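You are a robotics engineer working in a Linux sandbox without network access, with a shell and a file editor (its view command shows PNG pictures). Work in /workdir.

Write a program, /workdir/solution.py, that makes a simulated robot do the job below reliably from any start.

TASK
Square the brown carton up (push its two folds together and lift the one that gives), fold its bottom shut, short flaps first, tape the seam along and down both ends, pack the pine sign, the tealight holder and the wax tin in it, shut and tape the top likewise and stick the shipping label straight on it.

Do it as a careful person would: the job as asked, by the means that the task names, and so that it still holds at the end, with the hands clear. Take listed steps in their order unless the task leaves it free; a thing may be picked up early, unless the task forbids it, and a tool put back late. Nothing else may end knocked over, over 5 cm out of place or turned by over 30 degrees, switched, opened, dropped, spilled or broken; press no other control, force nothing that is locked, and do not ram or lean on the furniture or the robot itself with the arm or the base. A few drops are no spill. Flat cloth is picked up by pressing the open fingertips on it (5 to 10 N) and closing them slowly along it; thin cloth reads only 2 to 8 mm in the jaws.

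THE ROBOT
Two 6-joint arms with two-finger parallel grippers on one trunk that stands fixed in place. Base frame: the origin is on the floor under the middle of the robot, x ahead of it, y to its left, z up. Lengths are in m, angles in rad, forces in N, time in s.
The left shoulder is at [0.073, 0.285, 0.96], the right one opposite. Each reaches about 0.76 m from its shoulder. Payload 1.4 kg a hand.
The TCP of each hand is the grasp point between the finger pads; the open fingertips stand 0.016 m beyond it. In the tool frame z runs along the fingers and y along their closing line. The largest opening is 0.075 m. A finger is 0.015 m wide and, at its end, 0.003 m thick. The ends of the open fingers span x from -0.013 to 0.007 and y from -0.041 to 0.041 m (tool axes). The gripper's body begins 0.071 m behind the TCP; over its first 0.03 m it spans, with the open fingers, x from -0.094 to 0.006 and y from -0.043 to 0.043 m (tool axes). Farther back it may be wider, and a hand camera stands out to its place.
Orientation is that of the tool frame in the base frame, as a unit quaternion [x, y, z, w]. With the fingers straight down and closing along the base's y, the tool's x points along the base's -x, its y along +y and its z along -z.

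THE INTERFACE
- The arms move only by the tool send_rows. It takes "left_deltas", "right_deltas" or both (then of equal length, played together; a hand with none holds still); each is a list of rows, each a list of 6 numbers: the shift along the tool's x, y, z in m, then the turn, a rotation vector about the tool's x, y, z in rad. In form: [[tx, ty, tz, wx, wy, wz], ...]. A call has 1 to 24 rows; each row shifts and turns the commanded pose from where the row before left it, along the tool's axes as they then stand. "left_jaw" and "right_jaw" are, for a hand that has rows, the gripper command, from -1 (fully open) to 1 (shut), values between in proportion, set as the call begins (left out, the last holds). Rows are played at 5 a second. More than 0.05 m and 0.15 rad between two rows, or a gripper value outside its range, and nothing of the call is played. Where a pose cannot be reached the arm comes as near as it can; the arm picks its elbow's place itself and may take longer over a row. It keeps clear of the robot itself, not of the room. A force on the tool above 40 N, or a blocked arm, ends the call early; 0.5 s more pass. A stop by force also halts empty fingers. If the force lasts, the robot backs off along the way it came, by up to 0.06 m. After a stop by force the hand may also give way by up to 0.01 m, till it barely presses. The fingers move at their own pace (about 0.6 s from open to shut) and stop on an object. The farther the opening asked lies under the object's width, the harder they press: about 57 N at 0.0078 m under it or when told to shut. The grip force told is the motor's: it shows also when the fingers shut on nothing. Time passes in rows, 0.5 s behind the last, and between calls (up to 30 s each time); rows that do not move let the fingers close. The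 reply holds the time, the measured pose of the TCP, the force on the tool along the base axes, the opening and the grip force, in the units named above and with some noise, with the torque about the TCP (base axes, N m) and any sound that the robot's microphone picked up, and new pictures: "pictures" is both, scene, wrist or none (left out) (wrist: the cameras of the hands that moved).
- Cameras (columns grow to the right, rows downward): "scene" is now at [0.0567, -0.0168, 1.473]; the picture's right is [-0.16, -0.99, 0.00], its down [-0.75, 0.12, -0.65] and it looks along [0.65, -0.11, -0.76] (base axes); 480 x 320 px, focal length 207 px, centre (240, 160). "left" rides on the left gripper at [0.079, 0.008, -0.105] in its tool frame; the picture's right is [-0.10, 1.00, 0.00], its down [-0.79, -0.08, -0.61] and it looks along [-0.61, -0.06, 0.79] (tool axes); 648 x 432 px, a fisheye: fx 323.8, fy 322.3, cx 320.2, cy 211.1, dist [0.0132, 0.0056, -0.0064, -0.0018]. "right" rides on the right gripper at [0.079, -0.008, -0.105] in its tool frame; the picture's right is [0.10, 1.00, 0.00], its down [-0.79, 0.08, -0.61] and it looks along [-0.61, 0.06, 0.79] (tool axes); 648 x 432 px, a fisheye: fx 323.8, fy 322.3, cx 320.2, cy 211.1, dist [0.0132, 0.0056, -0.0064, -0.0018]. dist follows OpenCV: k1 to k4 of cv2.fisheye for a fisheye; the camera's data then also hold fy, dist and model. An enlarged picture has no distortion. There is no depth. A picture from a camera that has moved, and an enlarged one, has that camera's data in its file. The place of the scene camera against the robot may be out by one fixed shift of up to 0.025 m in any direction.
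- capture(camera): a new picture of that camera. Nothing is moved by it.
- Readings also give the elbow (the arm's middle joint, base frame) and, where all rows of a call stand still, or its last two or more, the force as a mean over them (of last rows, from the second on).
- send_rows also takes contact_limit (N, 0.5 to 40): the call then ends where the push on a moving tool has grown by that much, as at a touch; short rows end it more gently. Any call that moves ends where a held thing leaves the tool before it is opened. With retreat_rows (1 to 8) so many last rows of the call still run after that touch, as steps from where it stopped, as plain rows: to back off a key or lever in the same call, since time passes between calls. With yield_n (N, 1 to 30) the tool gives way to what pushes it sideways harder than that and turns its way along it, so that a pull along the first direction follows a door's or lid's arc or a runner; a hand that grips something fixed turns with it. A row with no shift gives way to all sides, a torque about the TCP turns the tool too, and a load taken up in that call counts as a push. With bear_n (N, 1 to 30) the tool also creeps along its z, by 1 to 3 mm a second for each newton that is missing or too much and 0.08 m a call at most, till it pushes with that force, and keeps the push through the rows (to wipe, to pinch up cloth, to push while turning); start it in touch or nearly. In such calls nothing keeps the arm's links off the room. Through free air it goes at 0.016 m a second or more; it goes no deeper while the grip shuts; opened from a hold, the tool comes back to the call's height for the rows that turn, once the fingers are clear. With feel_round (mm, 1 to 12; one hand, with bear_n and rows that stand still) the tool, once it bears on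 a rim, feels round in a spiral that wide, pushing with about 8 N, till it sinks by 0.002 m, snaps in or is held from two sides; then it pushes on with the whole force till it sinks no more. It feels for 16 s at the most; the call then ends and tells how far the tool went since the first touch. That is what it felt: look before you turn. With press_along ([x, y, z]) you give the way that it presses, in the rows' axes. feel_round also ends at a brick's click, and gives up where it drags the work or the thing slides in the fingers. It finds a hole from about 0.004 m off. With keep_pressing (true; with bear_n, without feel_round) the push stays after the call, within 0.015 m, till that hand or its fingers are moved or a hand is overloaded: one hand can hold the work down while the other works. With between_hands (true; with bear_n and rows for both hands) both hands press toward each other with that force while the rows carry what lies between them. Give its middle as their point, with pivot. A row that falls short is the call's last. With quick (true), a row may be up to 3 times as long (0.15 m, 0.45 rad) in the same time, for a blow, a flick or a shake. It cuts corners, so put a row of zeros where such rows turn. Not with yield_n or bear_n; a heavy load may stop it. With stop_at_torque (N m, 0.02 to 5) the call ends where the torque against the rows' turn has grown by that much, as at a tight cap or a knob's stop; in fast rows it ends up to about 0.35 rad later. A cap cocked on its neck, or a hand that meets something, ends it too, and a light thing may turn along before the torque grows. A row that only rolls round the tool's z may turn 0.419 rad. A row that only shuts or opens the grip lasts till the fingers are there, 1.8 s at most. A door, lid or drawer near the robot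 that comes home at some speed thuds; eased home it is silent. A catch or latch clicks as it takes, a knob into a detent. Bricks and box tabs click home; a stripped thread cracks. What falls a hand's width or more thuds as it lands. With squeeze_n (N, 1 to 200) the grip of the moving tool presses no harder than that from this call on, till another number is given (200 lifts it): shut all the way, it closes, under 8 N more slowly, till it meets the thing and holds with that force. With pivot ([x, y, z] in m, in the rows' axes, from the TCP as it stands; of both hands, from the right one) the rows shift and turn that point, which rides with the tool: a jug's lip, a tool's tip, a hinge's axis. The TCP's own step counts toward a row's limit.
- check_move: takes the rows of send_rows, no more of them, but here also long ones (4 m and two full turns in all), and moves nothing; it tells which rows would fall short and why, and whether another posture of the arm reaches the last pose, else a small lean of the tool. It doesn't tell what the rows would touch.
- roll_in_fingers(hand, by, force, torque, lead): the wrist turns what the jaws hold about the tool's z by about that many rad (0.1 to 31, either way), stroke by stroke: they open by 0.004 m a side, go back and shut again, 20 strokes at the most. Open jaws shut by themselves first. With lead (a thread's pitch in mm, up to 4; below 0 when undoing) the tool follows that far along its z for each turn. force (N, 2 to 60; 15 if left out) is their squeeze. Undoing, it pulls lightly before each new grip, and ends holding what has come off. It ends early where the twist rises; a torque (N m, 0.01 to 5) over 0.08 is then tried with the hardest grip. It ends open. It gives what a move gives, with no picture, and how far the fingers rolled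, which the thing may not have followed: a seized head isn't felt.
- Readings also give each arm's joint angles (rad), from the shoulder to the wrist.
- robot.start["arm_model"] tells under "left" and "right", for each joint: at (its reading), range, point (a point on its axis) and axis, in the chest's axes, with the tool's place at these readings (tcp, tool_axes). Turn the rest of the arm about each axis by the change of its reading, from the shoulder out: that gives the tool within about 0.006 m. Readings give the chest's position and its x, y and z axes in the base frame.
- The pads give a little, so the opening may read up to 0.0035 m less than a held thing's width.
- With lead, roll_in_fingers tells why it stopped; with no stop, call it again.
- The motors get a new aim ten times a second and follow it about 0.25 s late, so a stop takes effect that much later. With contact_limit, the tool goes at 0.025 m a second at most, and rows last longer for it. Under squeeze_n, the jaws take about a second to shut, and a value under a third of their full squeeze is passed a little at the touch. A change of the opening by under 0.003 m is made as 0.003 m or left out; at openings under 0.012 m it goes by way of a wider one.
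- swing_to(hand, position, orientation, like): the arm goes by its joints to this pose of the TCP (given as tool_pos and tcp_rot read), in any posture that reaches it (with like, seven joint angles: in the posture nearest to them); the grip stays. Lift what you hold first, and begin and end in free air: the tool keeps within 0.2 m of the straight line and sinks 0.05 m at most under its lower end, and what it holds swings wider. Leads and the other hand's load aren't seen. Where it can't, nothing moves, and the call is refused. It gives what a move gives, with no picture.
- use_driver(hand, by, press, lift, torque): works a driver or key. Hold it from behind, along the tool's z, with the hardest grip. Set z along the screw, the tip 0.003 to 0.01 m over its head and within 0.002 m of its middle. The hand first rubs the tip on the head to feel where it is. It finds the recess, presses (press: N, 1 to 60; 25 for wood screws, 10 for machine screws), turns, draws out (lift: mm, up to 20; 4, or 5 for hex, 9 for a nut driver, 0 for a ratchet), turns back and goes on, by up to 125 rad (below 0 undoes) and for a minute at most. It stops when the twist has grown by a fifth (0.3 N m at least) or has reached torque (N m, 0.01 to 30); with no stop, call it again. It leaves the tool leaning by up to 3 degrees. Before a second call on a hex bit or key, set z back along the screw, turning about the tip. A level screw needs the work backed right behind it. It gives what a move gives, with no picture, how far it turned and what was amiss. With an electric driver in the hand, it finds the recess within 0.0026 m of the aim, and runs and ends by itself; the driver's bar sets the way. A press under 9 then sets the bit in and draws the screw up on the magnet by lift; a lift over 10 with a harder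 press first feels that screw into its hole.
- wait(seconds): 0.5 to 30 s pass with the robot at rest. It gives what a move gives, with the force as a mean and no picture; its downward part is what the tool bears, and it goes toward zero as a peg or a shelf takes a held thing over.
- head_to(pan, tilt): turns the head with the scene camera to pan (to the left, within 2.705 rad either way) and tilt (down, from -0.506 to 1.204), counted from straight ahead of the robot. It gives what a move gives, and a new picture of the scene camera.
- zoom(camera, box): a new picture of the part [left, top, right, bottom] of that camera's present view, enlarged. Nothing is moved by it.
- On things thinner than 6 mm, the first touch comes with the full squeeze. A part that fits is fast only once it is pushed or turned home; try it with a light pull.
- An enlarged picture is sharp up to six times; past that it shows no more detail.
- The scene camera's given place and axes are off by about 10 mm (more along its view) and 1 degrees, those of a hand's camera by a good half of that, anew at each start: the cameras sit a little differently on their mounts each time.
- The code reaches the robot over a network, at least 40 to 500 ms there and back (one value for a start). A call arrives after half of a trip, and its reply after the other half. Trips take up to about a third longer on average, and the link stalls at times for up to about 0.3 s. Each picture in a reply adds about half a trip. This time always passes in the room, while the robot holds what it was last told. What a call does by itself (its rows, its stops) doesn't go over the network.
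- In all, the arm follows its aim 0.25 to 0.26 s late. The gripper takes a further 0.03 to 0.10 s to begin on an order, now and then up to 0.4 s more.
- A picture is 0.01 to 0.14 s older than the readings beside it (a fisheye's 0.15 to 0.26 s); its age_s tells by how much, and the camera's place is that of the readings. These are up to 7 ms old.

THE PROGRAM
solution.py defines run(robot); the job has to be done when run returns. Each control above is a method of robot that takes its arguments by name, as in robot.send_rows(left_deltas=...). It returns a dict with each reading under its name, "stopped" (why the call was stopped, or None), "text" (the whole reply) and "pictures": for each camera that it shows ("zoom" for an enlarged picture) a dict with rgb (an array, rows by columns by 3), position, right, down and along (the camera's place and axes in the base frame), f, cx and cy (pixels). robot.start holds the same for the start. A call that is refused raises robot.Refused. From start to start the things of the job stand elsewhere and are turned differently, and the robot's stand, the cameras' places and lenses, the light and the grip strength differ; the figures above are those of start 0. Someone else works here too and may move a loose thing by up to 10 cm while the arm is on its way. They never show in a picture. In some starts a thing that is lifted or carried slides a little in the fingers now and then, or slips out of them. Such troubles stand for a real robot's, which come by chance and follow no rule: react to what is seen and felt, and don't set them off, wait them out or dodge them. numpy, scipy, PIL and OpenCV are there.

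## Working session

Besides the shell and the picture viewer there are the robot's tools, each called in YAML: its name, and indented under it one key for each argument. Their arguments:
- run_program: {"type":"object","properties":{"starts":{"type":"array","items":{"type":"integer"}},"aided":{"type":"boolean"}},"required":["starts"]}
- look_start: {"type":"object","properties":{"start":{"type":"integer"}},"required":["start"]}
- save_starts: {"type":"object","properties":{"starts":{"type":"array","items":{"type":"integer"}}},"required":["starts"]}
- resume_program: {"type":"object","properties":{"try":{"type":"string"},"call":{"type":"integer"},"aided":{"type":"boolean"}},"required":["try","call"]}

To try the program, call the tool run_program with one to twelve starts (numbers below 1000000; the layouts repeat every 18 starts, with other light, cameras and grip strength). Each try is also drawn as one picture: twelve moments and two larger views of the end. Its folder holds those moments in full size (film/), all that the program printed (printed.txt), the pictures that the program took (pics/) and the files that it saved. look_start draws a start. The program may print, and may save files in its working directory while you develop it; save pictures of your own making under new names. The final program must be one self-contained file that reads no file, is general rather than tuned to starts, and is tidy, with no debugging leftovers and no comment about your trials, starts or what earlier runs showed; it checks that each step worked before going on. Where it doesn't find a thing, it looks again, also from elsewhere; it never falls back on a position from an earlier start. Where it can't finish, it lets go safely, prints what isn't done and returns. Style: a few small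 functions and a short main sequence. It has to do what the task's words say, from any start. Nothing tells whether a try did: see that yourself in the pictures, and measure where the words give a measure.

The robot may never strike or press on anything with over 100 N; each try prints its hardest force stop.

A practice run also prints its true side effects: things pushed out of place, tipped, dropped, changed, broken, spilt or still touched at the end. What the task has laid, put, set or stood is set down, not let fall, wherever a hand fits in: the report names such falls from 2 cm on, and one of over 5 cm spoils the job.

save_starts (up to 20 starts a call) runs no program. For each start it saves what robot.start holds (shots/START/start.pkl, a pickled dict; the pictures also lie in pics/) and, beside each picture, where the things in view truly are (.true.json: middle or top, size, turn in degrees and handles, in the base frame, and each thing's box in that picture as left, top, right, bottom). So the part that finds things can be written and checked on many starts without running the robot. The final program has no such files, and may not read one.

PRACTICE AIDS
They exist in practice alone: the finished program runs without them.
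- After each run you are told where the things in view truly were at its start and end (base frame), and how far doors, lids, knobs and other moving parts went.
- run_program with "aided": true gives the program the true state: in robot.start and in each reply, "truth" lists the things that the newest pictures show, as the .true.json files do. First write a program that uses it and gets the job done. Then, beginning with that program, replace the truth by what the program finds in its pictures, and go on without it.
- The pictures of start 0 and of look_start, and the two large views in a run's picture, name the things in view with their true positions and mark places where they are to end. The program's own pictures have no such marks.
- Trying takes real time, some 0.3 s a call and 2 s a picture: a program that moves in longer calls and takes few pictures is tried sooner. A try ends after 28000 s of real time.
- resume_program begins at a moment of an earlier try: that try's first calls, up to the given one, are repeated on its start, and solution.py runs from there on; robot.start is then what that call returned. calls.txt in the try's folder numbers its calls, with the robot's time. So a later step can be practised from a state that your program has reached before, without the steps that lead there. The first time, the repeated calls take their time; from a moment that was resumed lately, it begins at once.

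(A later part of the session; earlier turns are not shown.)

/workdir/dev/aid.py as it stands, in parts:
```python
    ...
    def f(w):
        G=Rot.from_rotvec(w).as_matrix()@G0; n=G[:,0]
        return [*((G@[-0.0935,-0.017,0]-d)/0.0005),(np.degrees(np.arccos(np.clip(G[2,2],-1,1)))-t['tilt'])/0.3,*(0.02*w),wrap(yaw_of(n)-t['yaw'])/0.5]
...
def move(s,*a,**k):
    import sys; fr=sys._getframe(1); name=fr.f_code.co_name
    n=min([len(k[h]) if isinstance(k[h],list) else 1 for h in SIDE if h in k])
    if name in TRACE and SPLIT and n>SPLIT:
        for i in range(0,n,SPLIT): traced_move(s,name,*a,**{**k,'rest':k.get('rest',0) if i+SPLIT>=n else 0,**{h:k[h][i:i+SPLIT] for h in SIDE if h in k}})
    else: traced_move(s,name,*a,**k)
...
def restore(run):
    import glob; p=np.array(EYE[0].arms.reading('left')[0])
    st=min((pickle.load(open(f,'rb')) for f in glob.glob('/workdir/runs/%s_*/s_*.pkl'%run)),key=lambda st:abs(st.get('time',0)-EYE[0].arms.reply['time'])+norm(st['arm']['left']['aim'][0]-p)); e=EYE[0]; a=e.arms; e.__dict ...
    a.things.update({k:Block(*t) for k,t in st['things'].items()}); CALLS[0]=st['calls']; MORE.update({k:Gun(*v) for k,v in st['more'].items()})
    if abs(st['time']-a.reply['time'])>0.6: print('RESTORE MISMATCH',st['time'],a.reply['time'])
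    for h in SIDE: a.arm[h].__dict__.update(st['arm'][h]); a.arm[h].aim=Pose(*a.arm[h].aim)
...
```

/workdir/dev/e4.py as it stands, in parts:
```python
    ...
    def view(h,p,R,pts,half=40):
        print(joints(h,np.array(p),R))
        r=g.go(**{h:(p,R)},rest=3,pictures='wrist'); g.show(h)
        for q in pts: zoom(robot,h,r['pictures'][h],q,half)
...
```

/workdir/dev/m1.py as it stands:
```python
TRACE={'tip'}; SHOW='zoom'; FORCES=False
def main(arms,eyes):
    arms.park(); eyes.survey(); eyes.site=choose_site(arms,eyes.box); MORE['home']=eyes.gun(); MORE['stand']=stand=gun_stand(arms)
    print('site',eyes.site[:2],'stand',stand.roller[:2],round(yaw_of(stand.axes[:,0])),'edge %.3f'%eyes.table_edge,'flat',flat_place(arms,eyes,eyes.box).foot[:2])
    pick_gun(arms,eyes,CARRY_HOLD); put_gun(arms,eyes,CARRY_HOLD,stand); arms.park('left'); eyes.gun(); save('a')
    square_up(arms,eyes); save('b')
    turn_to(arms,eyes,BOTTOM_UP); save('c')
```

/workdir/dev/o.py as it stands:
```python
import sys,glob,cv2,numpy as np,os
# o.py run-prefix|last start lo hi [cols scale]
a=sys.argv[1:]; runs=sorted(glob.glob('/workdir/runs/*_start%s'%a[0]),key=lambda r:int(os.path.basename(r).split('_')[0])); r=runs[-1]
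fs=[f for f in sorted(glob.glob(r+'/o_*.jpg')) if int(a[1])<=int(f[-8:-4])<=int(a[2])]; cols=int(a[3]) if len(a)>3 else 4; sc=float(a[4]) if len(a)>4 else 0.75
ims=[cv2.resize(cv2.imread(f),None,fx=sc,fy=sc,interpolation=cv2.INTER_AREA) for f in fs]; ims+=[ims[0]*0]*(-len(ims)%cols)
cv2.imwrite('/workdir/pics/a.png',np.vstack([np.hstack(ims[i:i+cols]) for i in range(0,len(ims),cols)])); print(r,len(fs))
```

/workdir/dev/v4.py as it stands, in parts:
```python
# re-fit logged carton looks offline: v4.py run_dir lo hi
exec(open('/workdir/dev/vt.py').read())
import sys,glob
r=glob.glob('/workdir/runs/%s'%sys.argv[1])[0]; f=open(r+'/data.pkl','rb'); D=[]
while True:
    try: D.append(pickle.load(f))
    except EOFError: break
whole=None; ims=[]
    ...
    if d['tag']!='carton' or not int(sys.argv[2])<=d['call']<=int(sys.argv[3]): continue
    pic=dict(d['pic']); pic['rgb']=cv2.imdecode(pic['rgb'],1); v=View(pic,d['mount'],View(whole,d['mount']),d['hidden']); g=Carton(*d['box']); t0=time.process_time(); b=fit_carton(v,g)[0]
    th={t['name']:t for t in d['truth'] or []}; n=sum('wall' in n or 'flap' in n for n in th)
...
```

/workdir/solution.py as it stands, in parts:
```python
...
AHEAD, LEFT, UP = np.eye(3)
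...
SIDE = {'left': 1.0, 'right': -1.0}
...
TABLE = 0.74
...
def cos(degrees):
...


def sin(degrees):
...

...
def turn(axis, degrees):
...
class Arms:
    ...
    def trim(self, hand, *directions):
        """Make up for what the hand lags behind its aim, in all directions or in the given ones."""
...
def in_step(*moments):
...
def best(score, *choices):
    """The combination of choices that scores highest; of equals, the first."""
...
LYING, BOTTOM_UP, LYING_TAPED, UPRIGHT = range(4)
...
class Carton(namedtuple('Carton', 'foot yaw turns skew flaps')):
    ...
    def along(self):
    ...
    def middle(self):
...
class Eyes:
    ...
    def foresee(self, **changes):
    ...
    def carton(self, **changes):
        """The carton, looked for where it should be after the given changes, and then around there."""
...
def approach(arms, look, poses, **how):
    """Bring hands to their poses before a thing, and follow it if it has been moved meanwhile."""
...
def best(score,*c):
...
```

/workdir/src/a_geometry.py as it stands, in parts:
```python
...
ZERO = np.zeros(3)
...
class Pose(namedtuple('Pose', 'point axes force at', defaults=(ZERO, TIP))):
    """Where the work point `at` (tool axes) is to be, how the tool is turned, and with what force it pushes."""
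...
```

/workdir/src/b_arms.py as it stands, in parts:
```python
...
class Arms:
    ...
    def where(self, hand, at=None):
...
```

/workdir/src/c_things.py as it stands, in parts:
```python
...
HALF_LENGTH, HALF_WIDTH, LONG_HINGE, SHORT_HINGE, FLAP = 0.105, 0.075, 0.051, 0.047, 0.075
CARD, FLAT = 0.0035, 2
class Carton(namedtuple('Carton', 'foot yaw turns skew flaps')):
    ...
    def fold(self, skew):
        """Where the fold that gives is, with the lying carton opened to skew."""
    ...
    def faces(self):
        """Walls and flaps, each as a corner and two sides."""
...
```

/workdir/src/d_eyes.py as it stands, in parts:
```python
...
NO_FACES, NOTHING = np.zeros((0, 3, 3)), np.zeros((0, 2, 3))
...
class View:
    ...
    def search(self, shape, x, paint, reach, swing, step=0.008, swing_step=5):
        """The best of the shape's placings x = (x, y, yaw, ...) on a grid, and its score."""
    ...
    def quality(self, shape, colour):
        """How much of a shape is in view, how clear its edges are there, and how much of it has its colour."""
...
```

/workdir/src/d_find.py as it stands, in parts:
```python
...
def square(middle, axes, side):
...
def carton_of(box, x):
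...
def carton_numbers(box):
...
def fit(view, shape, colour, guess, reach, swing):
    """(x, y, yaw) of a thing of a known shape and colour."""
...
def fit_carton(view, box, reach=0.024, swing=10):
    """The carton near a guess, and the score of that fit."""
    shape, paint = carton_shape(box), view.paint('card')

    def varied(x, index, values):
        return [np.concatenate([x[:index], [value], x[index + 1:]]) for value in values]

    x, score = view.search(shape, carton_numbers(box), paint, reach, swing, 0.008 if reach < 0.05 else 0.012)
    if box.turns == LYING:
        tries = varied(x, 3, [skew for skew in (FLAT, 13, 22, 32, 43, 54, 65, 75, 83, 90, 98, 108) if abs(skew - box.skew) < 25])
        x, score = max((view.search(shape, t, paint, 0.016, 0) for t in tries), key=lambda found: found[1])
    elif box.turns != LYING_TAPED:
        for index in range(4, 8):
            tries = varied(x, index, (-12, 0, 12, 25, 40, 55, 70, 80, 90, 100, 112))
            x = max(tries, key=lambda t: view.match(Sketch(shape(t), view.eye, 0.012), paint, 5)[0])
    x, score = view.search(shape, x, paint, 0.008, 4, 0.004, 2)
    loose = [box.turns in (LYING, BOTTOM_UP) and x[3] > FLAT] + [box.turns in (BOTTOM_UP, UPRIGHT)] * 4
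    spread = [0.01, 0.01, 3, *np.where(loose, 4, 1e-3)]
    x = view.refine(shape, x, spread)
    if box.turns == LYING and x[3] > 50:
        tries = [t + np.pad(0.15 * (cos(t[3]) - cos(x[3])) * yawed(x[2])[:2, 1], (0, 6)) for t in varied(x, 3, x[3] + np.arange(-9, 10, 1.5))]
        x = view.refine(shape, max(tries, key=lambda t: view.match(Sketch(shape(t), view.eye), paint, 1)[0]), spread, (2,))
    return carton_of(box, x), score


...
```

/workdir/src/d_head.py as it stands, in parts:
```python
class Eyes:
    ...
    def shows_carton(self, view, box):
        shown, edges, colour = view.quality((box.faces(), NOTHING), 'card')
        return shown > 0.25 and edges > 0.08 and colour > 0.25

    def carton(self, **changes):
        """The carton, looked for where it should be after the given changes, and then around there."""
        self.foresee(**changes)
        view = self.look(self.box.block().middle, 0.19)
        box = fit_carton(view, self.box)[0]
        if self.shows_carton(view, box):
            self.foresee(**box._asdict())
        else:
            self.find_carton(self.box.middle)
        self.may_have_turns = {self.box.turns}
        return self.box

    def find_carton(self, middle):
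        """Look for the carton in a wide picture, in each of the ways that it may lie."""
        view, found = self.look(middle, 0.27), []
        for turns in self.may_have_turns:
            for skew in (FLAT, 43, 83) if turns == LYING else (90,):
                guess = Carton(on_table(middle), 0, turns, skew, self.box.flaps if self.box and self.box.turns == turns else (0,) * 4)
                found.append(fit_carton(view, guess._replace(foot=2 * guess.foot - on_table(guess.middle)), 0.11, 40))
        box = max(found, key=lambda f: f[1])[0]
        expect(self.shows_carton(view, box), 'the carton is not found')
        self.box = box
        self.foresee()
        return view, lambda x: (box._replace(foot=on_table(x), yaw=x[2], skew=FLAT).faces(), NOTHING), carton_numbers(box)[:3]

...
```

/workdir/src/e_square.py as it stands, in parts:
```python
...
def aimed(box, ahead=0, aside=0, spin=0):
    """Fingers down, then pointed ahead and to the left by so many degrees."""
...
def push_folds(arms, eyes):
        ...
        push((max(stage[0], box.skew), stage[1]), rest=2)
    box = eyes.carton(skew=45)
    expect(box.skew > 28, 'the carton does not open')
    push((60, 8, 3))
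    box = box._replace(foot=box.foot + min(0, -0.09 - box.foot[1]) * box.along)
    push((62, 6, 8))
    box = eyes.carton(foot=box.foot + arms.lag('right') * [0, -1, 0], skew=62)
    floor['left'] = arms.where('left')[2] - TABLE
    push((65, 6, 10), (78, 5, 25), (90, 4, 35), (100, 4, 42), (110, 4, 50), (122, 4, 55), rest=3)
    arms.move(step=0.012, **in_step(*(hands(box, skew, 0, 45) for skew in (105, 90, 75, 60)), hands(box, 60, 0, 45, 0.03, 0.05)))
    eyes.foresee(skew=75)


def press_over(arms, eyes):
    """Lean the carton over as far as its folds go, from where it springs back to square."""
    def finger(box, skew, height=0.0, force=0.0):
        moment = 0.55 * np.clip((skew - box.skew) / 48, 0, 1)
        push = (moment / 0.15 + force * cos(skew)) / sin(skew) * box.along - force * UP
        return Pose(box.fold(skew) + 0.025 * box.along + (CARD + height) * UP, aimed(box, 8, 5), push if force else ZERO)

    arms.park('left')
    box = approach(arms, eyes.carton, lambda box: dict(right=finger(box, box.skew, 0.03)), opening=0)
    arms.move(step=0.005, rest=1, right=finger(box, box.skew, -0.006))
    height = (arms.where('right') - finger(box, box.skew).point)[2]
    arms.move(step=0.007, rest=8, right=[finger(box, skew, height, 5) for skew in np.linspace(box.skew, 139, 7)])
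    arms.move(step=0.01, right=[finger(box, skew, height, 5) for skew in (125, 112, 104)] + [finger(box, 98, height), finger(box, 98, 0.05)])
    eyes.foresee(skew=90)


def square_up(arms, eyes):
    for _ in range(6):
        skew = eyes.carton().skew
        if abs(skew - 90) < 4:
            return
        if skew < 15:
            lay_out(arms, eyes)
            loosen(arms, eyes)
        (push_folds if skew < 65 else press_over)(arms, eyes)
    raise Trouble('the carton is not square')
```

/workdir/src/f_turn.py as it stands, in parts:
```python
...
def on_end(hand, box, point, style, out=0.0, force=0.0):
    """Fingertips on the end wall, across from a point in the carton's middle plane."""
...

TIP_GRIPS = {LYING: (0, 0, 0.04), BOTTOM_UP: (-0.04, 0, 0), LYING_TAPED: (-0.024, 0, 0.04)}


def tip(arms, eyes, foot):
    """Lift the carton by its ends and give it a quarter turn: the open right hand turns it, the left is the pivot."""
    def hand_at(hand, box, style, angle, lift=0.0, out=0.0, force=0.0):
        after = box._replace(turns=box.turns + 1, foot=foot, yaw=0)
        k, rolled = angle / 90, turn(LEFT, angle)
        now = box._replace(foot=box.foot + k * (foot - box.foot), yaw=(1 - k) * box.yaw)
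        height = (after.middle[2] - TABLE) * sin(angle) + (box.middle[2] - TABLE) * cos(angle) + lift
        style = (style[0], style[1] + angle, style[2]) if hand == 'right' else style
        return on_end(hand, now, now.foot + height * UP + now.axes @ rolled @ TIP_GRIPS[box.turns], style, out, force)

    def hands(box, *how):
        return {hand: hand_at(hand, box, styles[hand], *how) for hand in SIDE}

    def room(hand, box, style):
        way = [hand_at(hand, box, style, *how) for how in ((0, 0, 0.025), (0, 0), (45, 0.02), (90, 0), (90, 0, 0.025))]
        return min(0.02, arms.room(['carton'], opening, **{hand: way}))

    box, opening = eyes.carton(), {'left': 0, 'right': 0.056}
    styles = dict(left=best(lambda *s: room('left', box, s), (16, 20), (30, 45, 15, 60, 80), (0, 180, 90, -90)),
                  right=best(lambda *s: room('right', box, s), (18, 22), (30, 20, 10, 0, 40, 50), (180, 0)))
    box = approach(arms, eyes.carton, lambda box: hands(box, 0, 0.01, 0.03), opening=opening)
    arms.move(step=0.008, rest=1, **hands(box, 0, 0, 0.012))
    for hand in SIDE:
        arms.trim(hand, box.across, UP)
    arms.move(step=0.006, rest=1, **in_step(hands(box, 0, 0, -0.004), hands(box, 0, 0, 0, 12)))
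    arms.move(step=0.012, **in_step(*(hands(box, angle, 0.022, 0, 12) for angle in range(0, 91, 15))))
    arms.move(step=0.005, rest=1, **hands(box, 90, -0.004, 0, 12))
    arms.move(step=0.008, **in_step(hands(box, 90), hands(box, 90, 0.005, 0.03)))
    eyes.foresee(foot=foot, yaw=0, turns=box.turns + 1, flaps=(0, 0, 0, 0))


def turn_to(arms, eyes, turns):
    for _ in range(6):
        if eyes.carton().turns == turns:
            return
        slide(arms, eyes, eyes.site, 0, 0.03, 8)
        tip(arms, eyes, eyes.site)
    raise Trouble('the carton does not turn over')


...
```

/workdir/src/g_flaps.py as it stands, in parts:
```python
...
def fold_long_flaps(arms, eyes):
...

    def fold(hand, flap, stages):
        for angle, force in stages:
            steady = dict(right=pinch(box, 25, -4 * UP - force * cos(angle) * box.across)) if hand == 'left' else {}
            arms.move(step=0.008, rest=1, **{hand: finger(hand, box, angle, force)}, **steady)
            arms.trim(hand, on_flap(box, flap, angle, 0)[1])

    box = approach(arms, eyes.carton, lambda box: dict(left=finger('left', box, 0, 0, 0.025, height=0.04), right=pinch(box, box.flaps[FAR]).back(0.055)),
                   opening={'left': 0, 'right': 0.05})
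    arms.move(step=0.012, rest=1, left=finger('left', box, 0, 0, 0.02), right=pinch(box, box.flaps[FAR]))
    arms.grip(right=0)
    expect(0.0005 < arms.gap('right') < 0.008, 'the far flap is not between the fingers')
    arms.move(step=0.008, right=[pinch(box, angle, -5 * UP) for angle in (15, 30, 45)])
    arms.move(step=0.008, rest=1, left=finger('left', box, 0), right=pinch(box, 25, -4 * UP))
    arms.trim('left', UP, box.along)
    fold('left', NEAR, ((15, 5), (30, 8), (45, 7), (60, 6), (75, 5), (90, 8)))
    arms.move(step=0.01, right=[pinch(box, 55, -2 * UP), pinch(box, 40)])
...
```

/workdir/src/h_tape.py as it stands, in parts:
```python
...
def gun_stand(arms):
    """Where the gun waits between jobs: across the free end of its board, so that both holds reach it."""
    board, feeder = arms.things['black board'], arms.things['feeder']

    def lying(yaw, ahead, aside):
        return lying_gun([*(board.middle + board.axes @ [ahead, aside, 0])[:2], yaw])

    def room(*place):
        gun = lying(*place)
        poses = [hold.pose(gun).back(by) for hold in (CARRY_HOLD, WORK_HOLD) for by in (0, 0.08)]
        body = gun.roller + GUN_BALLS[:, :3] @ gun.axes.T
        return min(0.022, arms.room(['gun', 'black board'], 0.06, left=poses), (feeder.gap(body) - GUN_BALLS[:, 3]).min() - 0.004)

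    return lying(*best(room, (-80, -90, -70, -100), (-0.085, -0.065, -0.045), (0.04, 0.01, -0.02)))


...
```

```bash
cd /workdir && cat dev/lay.py | head -30; ls shots | head -30; ls shots/0 shots/0/pics; python3 dev/lay.py 2>&1 | head -22
```

```text
import json,numpy as np
for i in range(18):
    th={}
    for c in ('scene','left','right'):
        for t in json.load(open(f'shots/{i}/pics/000_{c}.true.json'))['things']: th.setdefault(t['name'],t)
    t=th['brown carton inside']; a=np.radians(t['yaw']+90); f=np.array([np.cos(a),np.sin(a)]); s=np.array([-f[1],f[0]])
    c=np.array(t['top'][:2])+0.045*f
    g=lambda n:(np.round(th[n]['centre'][:2],2).tolist(),int(th[n]['yaw'])) if n in th else None
    print(i,'c',c.round(2),int(t['yaw']+90),'Ay %.2f Cy %.2f'%((c+.105*s)[1],(c-.255*s)[1]),'blk',g('black work board'),'gun',g('red tape gun'),'lab',g('shipping label'),'red',g('red work board'))
0
1
10
11
12
13
14
15
16
17
2
3
4
5
6
7
8
9
shots/0:
pics
start.pkl

shots/0/pics:
000_left.json
000_left.png
000_left.true.json
000_right.json
000_right.png
000_right.true.json
000_scene.json
000_scene.png
000_scene.true.json
0 c [ 0.43 -0.09] -3 Ay 0.01 Cy -0.35 blk None gun ([0.56, 0.21], 3) lab ([0.63, 0.35], -87) red ([0.51, -0.48], -96)
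1 c [0.43 0.04] 0 Ay 0.15 Cy -0.21 blk ([0.44, 0.34], -90) gun ([0.43, 0.27], 0) lab ([0.5, 0.41], -90) red None
2 c [ 0.43 -0.12] 8 Ay -0.02 Cy -0.37 blk ([0.49, 0.27], -91) gun ([0.48, 0.2], -1) lab ([0.56, 0.34], -91) red ([0.46, -0.5], 92)
3 c [0.39 0.06] -6 Ay 0.17 Cy -0.19 blk None gun ([0.49, 0.36], -3) lab ([0.57, 0.5], -93) red ([0.46, -0.36], -70)
4 c [ 0.5  -0.12] -4 Ay -0.02 Cy -0.38 blk ([0.52, 0.27], -95) gun ([0.5, 0.21], -5) lab ([0.59, 0.34], -95) red ([0.48, -0.55], -35)
5 c [0.45 0.06] -14 Ay 0.16 Cy -0.19 blk None gun ([0.51, 0.3], 5) lab ([0.57, 0.44], -85) red ([0.45, -0.4], 82)
6 c [0.51 0.01] -17 Ay 0.12 Cy -0.23 blk ([0.58, 0.38], -87) gun ([0.58, 0.31], 3) lab ([0.65, 0.45], -87) red ([0.5, -0.45], -170)
7 c [ 0.45 -0.02] 4 Ay 0.08 Cy -0.28 blk ([0.49, 0.26], -93) gun ([0.48, 0.2], -3) lab ([0.56, 0.33], -93) red ([0.5, -0.5], 173)
8 c [0.36 0.09] 2 Ay 0.20 Cy -0.16 blk None gun ([0.41, 0.33], 0) lab ([0.48, 0.47], -90) red ([0.48, -0.37], 30)
9 c [ 0.38 -0.01] 2 Ay 0.10 Cy -0.26 blk None gun ([0.5, 0.25], 1) lab ([0.57, 0.39], -89) red ([0.43, -0.42], 14)
10 c [0.4  0.18] -6 Ay 0.29 Cy -0.07 blk ([0.42, 0.48], -93) gun ([0.41, 0.41], -3) lab ([0.49, 0.55], -93) red None
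11 c [0.4  0.02] -7 Ay 0.13 Cy -0.23 blk ([0.48, 0.35], -86) gun ([0.48, 0.28], 4) lab ([0.54, 0.43], -86) red ([0.42, -0.34], -96)
12 c [ 0.43 -0.04] 4 Ay 0.06 Cy -0.30 blk None gun ([0.47, 0.26], -10) lab ([0.56, 0.39], -100) red ([0.5, -0.48], 82)
13 c [0.45 0.01] 10 Ay 0.11 Cy -0.24 blk None gun ([0.55, 0.24], -2) lab ([0.63, 0.38], -92) red None
14 c [ 0.33 -0.  ] 0 Ay 0.10 Cy -0.26 blk None gun ([0.33, 0.22], 0) lab ([0.4, 0.36], -90) red ([0.32, -0.46], 55)
15 c [ 0.3  -0.01] -2 Ay 0.09 Cy -0.27 blk None gun ([0.35, 0.2], 1) lab ([0.42, 0.34], -89) red None
16 c [0.29 0.09] 13 Ay 0.19 Cy -0.16 blk ([0.38, 0.37], -85) gun ([0.38, 0.3], 5) lab ([0.44, 0.45], -85) red None
17 c [0.34 0.01] 11 Ay 0.12 Cy -0.24 blk None gun ([0.39, 0.23], -1) lab ([0.46, 0.36], -91) red ([0.42, -0.44], -93)
```

```bash
cd /workdir && python3 - <<'E'
p='src/f_turn.py'; s=open(p).read()
old=s[s.index("TIP_GRIPS = "):s.index("def turn_to")]
new='''def tip(arms, eyes, foot):
    """Lift the carton by its ends and give it a quarter turn: the open right hand turns it, the left rolls along."""
    def hand_at(hand, box, rise, style, angle, lift=0.0, out=0.0, force=0.0):
        after, k = box._replace(turns=box.turns + 1, foot=foot, yaw=0), min(1, angle / 90)
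        now = box._replace(foot=box.foot + k * (foot - box.foot), yaw=(1 - k) * box.yaw)
        height = (after.middle[2] - TABLE) * sin(90 * k) + (box.middle[2] - TABLE) * cos(90 * k) + lift
        grip = now.axes @ turn(LEFT, 90 * k) @ [TIP_GRIP[box.turns], 0, rise]
        style = np.add(style, [0, angle, 0] if hand == 'right' else [0, 0, -angle])
        return on_end(hand, now, now.foot + height * UP + grip, style, out, force)

    def hands(box, *how):
        return {hand: hand_at(hand, box, rise, styles[hand], *how) for hand in SIDE}

    def room(hand, rise, style):
        way = [hand_at(hand, box, rise, style, *how) for how in ((0, 0, 0.025), (0, 0), (30, 0.02), (60, 0.02), (95, 0), (90, 0, 0.025))]
        return min(0.016, arms.room(['carton'], opening, **{hand: way}))

    def best_styles(rise):
        return dict(left=best(lambda *style: room('left', rise, style), (16, 20), (70, 85, 50, 30), (80, -100)),
                    right=best(lambda *style: room('right', rise, style), (18, 22), (20, 10, 0, 30, 40), (180, 0)))

    box, opening = eyes.carton(), {'left': 0, 'right': 0.056}
    rise, = best(lambda rise: min(room(hand, rise, style) for hand, style in best_styles(rise).items()), TIP_RISES[box.turns])
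    styles = best_styles(rise)
    box = approach(arms, eyes.carton, lambda box: hands(box, 0, 0.005, 0.03), opening=opening)
    arms.move(step=0.008, rest=1, **hands(box, 0, 0, 0.012))
    for hand in SIDE:
        arms.trim(hand, box.across, UP)
    arms.move(step=0.006, rest=3, **in_step(hands(box, 0, 0, -0.004), hands(box, 0, 0, 0, 13)))
    arms.move(step=0.008, **in_step(*(hands(box, angle, 0.025, 0, 13) for angle in (0, 10))))
    arms.move(step=0.012, **in_step(*(hands(box, angle, 0.025, 0, 13) for angle in (22, 35, 50, 65, 80, 95))))
    arms.move(step=0.005, rest=1, **hands(box, 92, -0.004, 0, 13))
    arms.move(step=0.008, **in_step(hands(box, 90), hands(box, 90, 0.005, 0.03)))
    eyes.may_have_turns = {box.turns, box.turns + 1}
    eyes.foresee(foot=foot, yaw=0, turns=box.turns + 1, flaps=(0, 0, 0, 0))


'''
s=s.replace(old,"TIP_GRIP = {LYING: -0.028, BOTTOM_UP: -0.035, LYING_TAPED: -0.028}\nTIP_RISES = {LYING: (0.01, 0.025, 0.04), BOTTOM_UP: (0,), LYING_TAPED: (0.01, 0.025, 0.04)}\n\n\n"+new)
open(p,'w').write(s)
E
cat > dev/m2.py <<'E'
TRACE={'tip'}; SHOW='zoom'; FORCES=True; SPLIT=2
def main(arms,eyes):
    restore('079'); tip(arms,eyes,eyes.site); eyes.carton()
E
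sed -i 's/^    styles = best_styles(rise)$/    styles = best_styles(rise)  # DEV print(rise, styles, [round(room(h, rise, styles[h]), 3) for h in SIDE])/' src/f_turn.py
cat > dev/b.sh <<'E'
cd /workdir; cat src/[a-c]*.py $(ls src/d_*.py 2>/dev/null) src/[e-y]*.py dev/aid.py dev/$1.py | sed 's/  # DEV /; /' > solution.py; python3 -m py_compile solution.py
E
sh dev/b.sh m2
```

```text
(no output)
```

resume_program:
  try: "079_start4"
  call: 126
  aided: true

```text
start 4: the program ran to its end; ended at 318 s after 24 calls; force stops 0; side effects: none; picture: runs/081_start4/film.png
truly, at the start (base frame, m): pine sign middle [0.517, -0.491, 0.764], turned -33.0 degrees; brown carton inside top [0.453, -0.12, 0.818], turned -94.0 degrees; tealight holder middle [0.49, -0.618, 0.775], turned -39.0 degrees; wax tin middle [0.409, -0.562, 0.769], turned -35.0 degrees; shipping label middle [0.588, 0.34, 0.83], turned -95.0 degrees; brown carton left bottom flap middle [0.415, -0.087, 0.748], turned to 0.0 degrees (shut 90.0, open 0.0); brown carton front bottom flap middle [0.409, -0.117, 0.742], turned to 0.0 degrees (shut 90.0, open 0.0); brown carton left wall middle [0.499, -0.093, 0.748], turned to 2.0 degrees (shut 90.0, open 0.0); brown carton back bottom flap middle [0.399, -0.266, 0.751], turned to 0.0 degrees (shut 90.0, open 0.0); red work board middle [0.477, -0.548, 0.747], turned -35.0 degrees; brown carton right bottom flap middle [0.4, -0.297, 0.744], turned to -0.0 degrees (shut 90.0, open 0.0); brown carton left top flap middle [0.584, -0.099, 0.748], turned to 0.0 degrees (shut 90.0, open 0.0); brown carton back wall middle [0.487, -0.272, 0.751], turned to 178.0 degrees (shut 90.0, open 0.0); red tape gun middle [0.504, 0.207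, 0.784], turned -5.0 degrees; black work board middle [0.516, 0.274, 0.747], turned -95.0 degrees
truly, at the end (base frame, m): brown carton middle [0.436, 0.027, 0.742], turned -92.0 degrees; pine sign middle [0.517, -0.491, 0.764], turned -33.0 degrees; shipping label middle [0.588, 0.34, 0.83], turned -95.0 degrees; brown carton right top flap middle [0.516, -0.115, 0.81], turned to 0.3 degrees (shut 90.0, open 0.0); brown carton right wall middle [0.431, -0.113, 0.81], turned to 63.6 degrees (shut 90.0, open 0.0); brown carton left top flap middle [0.523, 0.097, 0.811], turned to 1.0 degrees (shut 90.0, open 0.0); brown carton left wall middle [0.438, 0.101, 0.812], turned to 63.6 degrees (shut 90.0, open 0.0); brown carton back wall middle [0.434, -0.039, 0.88], turned to 116.4 degrees (shut 90.0, open 0.0); brown carton back top flap middle [0.523, -0.042, 0.879], turned to 1.5 degrees (shut 90.0, open 0.0); brown carton right bottom flap middle [0.346, -0.11, 0.81], turned to 0.0 degrees (shut 90.0, open 0.0); brown carton left bottom flap middle [0.353, 0.103, 0.812], turned to 0.3 degrees (shut 90.0, open 0.0); brown carton back bottom flap middle [0.345, -0.036, 0.88], turned to 0.0 degrees (shut 90.0, open 0.0); black work board middle [0.516, 0.274, 0.747], turned -95.0 degrees; brown carton front top flap middle [0.525, 0.024, 0.743], turned to 1.3 degrees (shut 90.0, open 0.0); red tape gun middle [0.425, 0.359, 0.784], turned -77.0 degrees; brown carton front bottom flap middle [0.347, 0.03, 0.742], turned to 0.2 degrees (shut 90.0, open 0.0)
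truly, parts that move: brown carton left bottom flap turns from 90 (shut) to 0 (open) degrees: 0 at the start, 0 to 0.3 on the way, 0.3 at the end; brown carton front bottom flap turns from 90 (shut) to 0 (open) degrees: 0 at the start, 0 to 0.2 on the way, 0.2 at the end; brown carton left wall turns from 90 (shut) to 0 (open) degrees: 2 at the start, 2 to 89.8 on the way, 63.6 at the end; brown carton back bottom flap turns from 90 (shut) to 0 (open) degrees: 0 at the start, 0 to 0 on the way, 0 at the end; brown carton right bottom flap turns from 90 (shut) to 0 (open) degrees: -0 at the start, -0 to -0 on the way, 0 at the end; brown carton left top flap turns from 90 (shut) to 0 (open) degrees: 0 at the start, 0 to 1 on the way, 1 at the end; brown carton back wall turns from 90 (shut) to 0 (open) degrees: 178 at the start, 90.2 to 178 on the way, 116.4 at the end; brown carton right wall turns from 90 (shut) to 0 (open) degrees: 88.8 at the start, 63.6 to 89.8 on the way, 63.6 at the end
 279 #126 > tip
 279 #127 BOX 0 (0.445 -0.009) y2 a88
0.04 {'left': (20, 85, -100), 'right': (18, 20, 180)} [np.float64(0.015), 0.016]
 291 #133  .tip L(3 0 1)F(6 3 -1) R(2 1 3)F(2 -3 2) T 0 (0.441 -0.010) y2 a89 ft1
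 295 #135  .tip L(-2 2 -3)F(-4 8 -2) R(1 -3 0)F(0 -12 -1) T 0 (0.442 -0.007) y3 a90 ft1
 298 #137  .tip L(9 20 -6)F(1 0 -4) R(14 -24 3)F(-1 3 -5) T 0 (0.434 0.030) y-3 a83 ft1
 300 #139  .tip L(12 25 -4)F(-6 -2 0) R(12 -24 3)F(0 0 -5) T 0 (0.434 0.030) y-3 a83 ft1
 303 #141  .tip L(13 26 -12)F(-8 -2 0) R(12 -27 -5)F(-10 2 1) T 0 (0.434 0.030) y-3 a83 ft1
 305 #143  .tip L(16 30 -9)F(1 1 2) R(10 -27 -8)F(-10 2 2) T 0 (0.434 0.030) y-3 a83 ft1
 308 #145  .tip L(14 28 -31)F(-4 1 7) R(6 -28 -29)F(-3 0 8) T 0 (0.436 0.030) y-3 a83 bt1 ft2
 312 #147  .tip L(-5 -1 -11)F(-8 -4 3) R(0 -2 -5)F(-10 7 2) T 0 (0.436 0.027) y-2 a64 bt2 ft1
 312 #148 BOX 1 (0.453 -0.039) y-2 a91[111  42   4  12] TRUE 0 (0.436 0.027) y-2 a64 Q 0.97 0.05 0.65
 312 #149 BOX 1 (0.453 -0.038) y-2 a92[113  82   6  21] TRUE 0 (0.436 0.027) y-2 a64 Q 0.98 0.09 0.75
```

```bash
cd /workdir && python3 - <<'E'
p='src/f_turn.py'; s=open(p).read()
s=s.replace("LYING: (0.01, 0.025, 0.04), BOTTOM_UP: (0,), LYING_TAPED: (0.01, 0.025, 0.04)","LYING: (0.01, 0.02, 0.03), BOTTOM_UP: (0,), LYING_TAPED: (0.01, 0.02, 0.03)")
s=s.replace("return min(0.016, arms.room(['carton'], opening","return min(0.012, arms.room(['carton'], opening").replace("'right': 0.056}","'right': 0.05}").replace("(16, 20), (70, 85, 50, 30)","(16, 20, 24), (70, 85, 50, 30)")
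open(p,'w').write(s)
p='src/d_find.py'; s=open(p).read()
s=s.replace("varied(x, 3, x[3] + np.arange(-9, 10, 1.5))]","varied(x, 3, np.add.outer([x[3], 180 - x[3]], np.arange(-9, 10, 1.5)).flat)]")
s=s.replace('''    """The carton near a guess, and the score of that fit."""''','''    """The carton near a guess."""''')
s=s.replace("x, score = view.search(shape, carton_numbers(box), paint, reach, swing, 0.008 if reach < 0.05 else 0.012)","x = view.search(shape, carton_numbers(box), paint, reach, swing, 0.008 if reach < 0.05 else 0.012)[0]")
s=s.replace("x, score = max((view.search(shape, t, paint, 0.016, 0) for t in tries), key=lambda found: found[1])","x = max((view.search(shape, t, paint, 0.016, 0) for t in tries), key=lambda found: found[1])[0]")
s=s.replace("x, score = view.search(shape, x, paint, 0.008, 4, 0.004, 2)","x = view.search(shape, x, paint, 0.008, 4, 0.004, 2)[0]").replace("return carton_of(box, x), score","return carton_of(box, x)")
open(p,'w').write(s)
p='src/d_head.py'; s=open(p).read()
s=s.replace("edges > 0.08 and colour","edges > 0.13 and colour").replace("fit_carton(view, self.box)[0]","fit_carton(view, self.box)")
s=s.replace("(FLAT, 43, 83) if","(FLAT, 32, 54, 83) if").replace("box = max(found, key=lambda f: f[1])[0]","box = max(found, key=lambda box: np.prod(view.quality((box.faces(), NOTHING), 'card')))")
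open(p,'w').write(s)
E
sed -i 's/b=fit_carton(v,g)\[0\]/b=fit_carton(v,g)/' dev/v4.py; python3 dev/v2.py; sh dev/b.sh m2
```

```text
_start0 po -0.016 dm [ 0. -9.  4.  1.  3. -1.] box [-4.6 -7.1] -0.7 5.5 black [ 0.2 -7.6] red [ -0.5 -10.4] edge -0.132 t 2.5 0.1
start11 po 0.001 dm [ 1. 11. -0.  5.  3.  2.] box [-2.5 16.1] 0.2 2.0 black [-1.  16.2] red [-3.  17.5] edge -0.152 t 2.2 0.1
start14 po 0.013 dm [ 3.  5.  2. -3.  5.  0.] box [-0.5  3.1] 0.2 2.0 black [6.4 3.6] red [0.8 2.1] edge -0.136 t 2.2 0.1
start17 po 0.002 dm [ -0. -16.  -4.  -6.  -2.   7.] box [ -1.6 -17.5] 0.4 3.3 black [ -3.5 -23.6] red [  3.6 -17.4] edge -0.142 t 2.2 0.1
_start3 po -0.010 dm [-2. -1. -0. -0. -3. -1.] box [ 1.  -1.8] 0.3 2.0 black [ 5.6 -1.9] red [ 0.1 -2.8] edge -0.148 t 2.2 0.1
_start4 po -0.005 dm [ 2. -4.  4. -0.  4. -3.] box [-0.1 -5.9] -0.1 2.0 black [ 1.6 -4.9] red [-0.8 -7.1] edge -0.204 t 2.3 0.1
```

resume_program:
  try: "079_start4"
  call: 126
  aided: true

```text
start 4: the program ran to its end; ended at 319 s after 24 calls; force stops 0; side effects: none; picture: runs/082_start4/film.png
truly, at the start (base frame, m): pine sign middle [0.517, -0.491, 0.764], turned -33.0 degrees; brown carton inside top [0.453, -0.12, 0.818], turned -94.0 degrees; tealight holder middle [0.49, -0.618, 0.775], turned -39.0 degrees; wax tin middle [0.409, -0.562, 0.769], turned -35.0 degrees; shipping label middle [0.588, 0.34, 0.83], turned -95.0 degrees; brown carton left bottom flap middle [0.415, -0.087, 0.748], turned to 0.0 degrees (shut 90.0, open 0.0); brown carton front bottom flap middle [0.409, -0.117, 0.742], turned to 0.0 degrees (shut 90.0, open 0.0); brown carton left wall middle [0.499, -0.093, 0.748], turned to 2.0 degrees (shut 90.0, open 0.0); brown carton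 back bottom flap middle [0.399, -0.266, 0.751], turned to 0.0 degrees (shut 90.0, open 0.0); red work board middle [0.477, -0.548, 0.747], turned -35.0 degrees; brown carton right bottom flap middle [0.4, -0.297, 0.744], turned to -0.0 degrees (shut 90.0, open 0.0); brown carton left top flap middle [0.584, -0.099, 0.748], turned to 0.0 degrees (shut 90.0, open 0.0); brown carton back wall middle [0.487, -0.272, 0.751], turned to 178.0 degrees (shut 90.0, open 0.0); red tape gun middle [0.504, 0.207, 0.784], turned -5.0 degrees; black work board middle [0.516, 0.274, 0.747], turned -95.0 degrees
truly, at the end (base frame, m): brown carton middle [0.43, 0.023, 0.742], turned -90.0 degrees; pine sign middle [0.517, -0.491, 0.764], turned -33.0 degrees; shipping label middle [0.588, 0.34, 0.83], turned -95.0 degrees; brown carton left wall middle [0.429, 0.117, 0.818], turned to 79.7 degrees (shut 90.0, open 0.0); brown carton right wall middle [0.43, -0.097, 0.817], turned to 79.7 degrees (shut 90.0, open 0.0); brown carton left top flap middle [0.514, 0.116, 0.818], turned to 1.5 degrees (shut 90.0, open 0.0); brown carton right top flap middle [0.515, -0.097, 0.817], turned to -0.0 degrees (shut 90.0, open 0.0); brown carton right bottom flap middle [0.345, -0.097, 0.817], turned to 0.0 degrees (shut 90.0, open 0.0); brown carton left bottom flap middle [0.345, 0.116, 0.818], turned to 0.3 degrees (shut 90.0, open 0.0); brown carton back wall middle [0.43, -0.004, 0.893], turned to 100.3 degrees (shut 90.0, open 0.0); brown carton back top flap middle [0.518, -0.003, 0.893], turned to 0.0 degrees (shut 90.0, open 0.0); brown carton back bottom flap middle [0.341, -0.004, 0.893], turned to 0.0 degrees (shut 90.0, open 0.0); black work board middle [0.516, 0.274, 0.747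], turned -95.0 degrees; brown carton front top flap middle [0.518, 0.023, 0.743], turned to 1.3 degrees (shut 90.0, open 0.0); red tape gun middle [0.425, 0.359, 0.784], turned -77.0 degrees; brown carton front bottom flap middle [0.341, 0.023, 0.742], turned to 0.2 degrees (shut 90.0, open 0.0)
truly, parts that move: brown carton left bottom flap turns from 90 (shut) to 0 (open) degrees: 0 at the start, 0 to 0.3 on the way, 0.3 at the end; brown carton front bottom flap turns from 90 (shut) to 0 (open) degrees: 0 at the start, 0 to 0.2 on the way, 0.2 at the end; brown carton left wall turns from 90 (shut) to 0 (open) degrees: 2 at the start, 2 to 89.8 on the way, 79.7 at the end; brown carton back bottom flap turns from 90 (shut) to 0 (open) degrees: 0 at the start, 0 to 0 on the way, 0 at the end; brown carton right bottom flap turns from 90 (shut) to 0 (open) degrees: -0 at the start, -0 to -0 on the way, 0 at the end; brown carton left top flap turns from 90 (shut) to 0 (open) degrees: 0 at the start, 0 to 1.8 on the way, 1.5 at the end; brown carton back wall turns from 90 (shut) to 0 (open) degrees: 178 at the start, 90.2 to 178 on the way, 100.3 at the end; brown carton right wall turns from 90 (shut) to 0 (open) degrees: 88.8 at the start, 76 to 89.8 on the way, 79.7 at the end
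 279 #126 > tip
 279 #127 BOX 0 (0.445 -0.009) y2 a88
0.02 {'left': (24, 70, -100), 'right': (18, 20, 180)} [0.012, 0.012]
 291 #133  .tip L(1 1 -1)F(1 2 4) R(2 2 2)F(1 -4 4) T 0 (0.441 -0.010) y2 a89 ft1
 295 #135  .tip L(4 4 -2)F(-6 8 1) R(2 -1 1)F(0 -11 -1) T 0 (0.440 -0.006) y4 a90 ft1
 298 #137  .tip L(11 18 -10)F(0 0 -4) R(9 -17 4)F(0 1 -5) T 0 (0.434 0.024) y3 a83 OFF 0 -5 0.010 lt2
 301 #139  .tip L(13 24 -4)F(0 -2 -4) R(12 -21 3)F(-1 0 -5) T 0 (0.431 0.023) y0 a86 lt2
 303 #141  .tip L(13 25 -10)F(-3 -1 1) R(12 -23 -5)F(-9 2 1) T 0 (0.431 0.023) y0 a86 lt2
 306 #143  .tip L(20 28 -8)F(1 1 2) R(9 -24 -6)F(-10 2 2) T 0 (0.431 0.023) y0 a86 lt2
 309 #145  .tip L(22 26 -29)F(-3 2 8) R(4 -24 -25)F(0 -1 8) T 0 (0.431 0.023) y0 a86 lt2
 312 #147  .tip L(-2 0 -5)F(-8 -4 2) R(1 -1 -3)F(-9 7 2) T 0 (0.429 0.023) y0 a80 lt2 ft1
 312 #148 BOX 1 (0.459 -0.001) y0 a91[110  41  14  14] TRUE 0 (0.429 0.023) y0 a80 Q 1.00 0.07 0.70
 312 #149 BOX 0 (0.433 0.024) y0 a79
```

```bash
cd /workdir && python3 - <<'E'
p='src/f_turn.py'; s=open(p).read()
s=s.replace("        style = np.add(style, [0, angle, 0] if hand == 'right' else [0, 0, -angle])\n        return on_end(hand, now, now.foot + height * UP + grip, style, out, force)","        return on_end(hand, now, now.foot + height * UP + grip, np.add(style, [0, angle, 0]), out, force)")
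old=s[s.index("        return dict(left=best(lambda *style: room('left'"):s.index("    box, opening = eyes.carton()")]
s=s.replace(old,"        return {hand: best(lambda *style: room(hand, rise, style), (16, 20), (20, 10, 30, 0), (180, 0)) for hand in SIDE}\n\n")
s=s.replace("a quarter turn: the open right hand turns it, the left rolls along.","a quarter turn; the right fingers are open for leverage.")
open(p,'w').write(s)
p='src/h_tape.py'; s=open(p).read()
s=s.replace("(0.04, 0.01, -0.02)))","(0.09, 0.065, 0.04, 0.01)))")
open(p,'w').write(s)
p='src/e_square.py'; s=open(p).read()
s=s.replace("(122, 4, 55), rest=3)","(124, 4, 55), rest=15)").replace("(push_folds if skew < 65 else press_over)","(push_folds if skew < 55 else press_over)")
old=s[s.index("def press_over"):s.index("def square_up")]
new='''def press_over(arms, eyes):
    """Lean the carton over as far as its folds go, from where it springs back to square."""
    def finger(box, skew, height=0.0, force=0.0):
        moment = 0.55 * np.clip((skew - box.skew) / 48, 0, 1)
        push = (moment / 0.15 + force * cos(skew)) / sin(skew) * box.along - force * UP
        return Pose(box.fold(skew) + 0.025 * box.along + (CARD + height) * UP, aimed(box, 8, 5), push if force else ZERO)

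    def stop(box, out=0.0, height=0.0, force=0.0):
        return Pose(box.foot + (HALF_LENGTH + CARD + out) * box.along + (0.006 + height) * UP, aimed(box, 10, -48), -force * box.along)

    box = approach(arms, eyes.carton, lambda box: dict(left=stop(box, 0.02, 0.02), right=finger(box, box.skew, 0.03)), opening=0)
    arms.move(step=0.005, rest=1, left=stop(box, 0.002), right=finger(box, box.skew, -0.006))
    height = (arms.where('right') - finger(box, box.skew).point)[2]
    arms.move(step=0.007, **in_step(*(dict(left=stop(box, 0, 0, 2), right=finger(box, skew, height, 6)) for skew in np.linspace(box.skew, 105, 4))))
    arms.move(step=0.015, left=[stop(box, 0.05, 0.02), stop(box, 0.11, 0.05)])
    arms.move(step=0.007, rest=10, right=[finger(box, skew, height, 6) for skew in (115, 127, 139)])
    arms.move(step=0.01, right=[finger(box, skew, height, 5) for skew in (125, 112, 104)] + [finger(box, 98, height), finger(box, 98, 0.05)])
    eyes.foresee(skew=90)


'''
s=s.replace(old,new); open(p,'w').write(s)
E
sed -i "s/^TRACE=.*/TRACE={'tip'}; SHOW='zoom'; FORCES=False/" dev/m1.py; sh dev/b.sh m1; python3 dev/o.py 14 38 62 4 0.9
```

```text
/workdir/runs/077_start14 4
```

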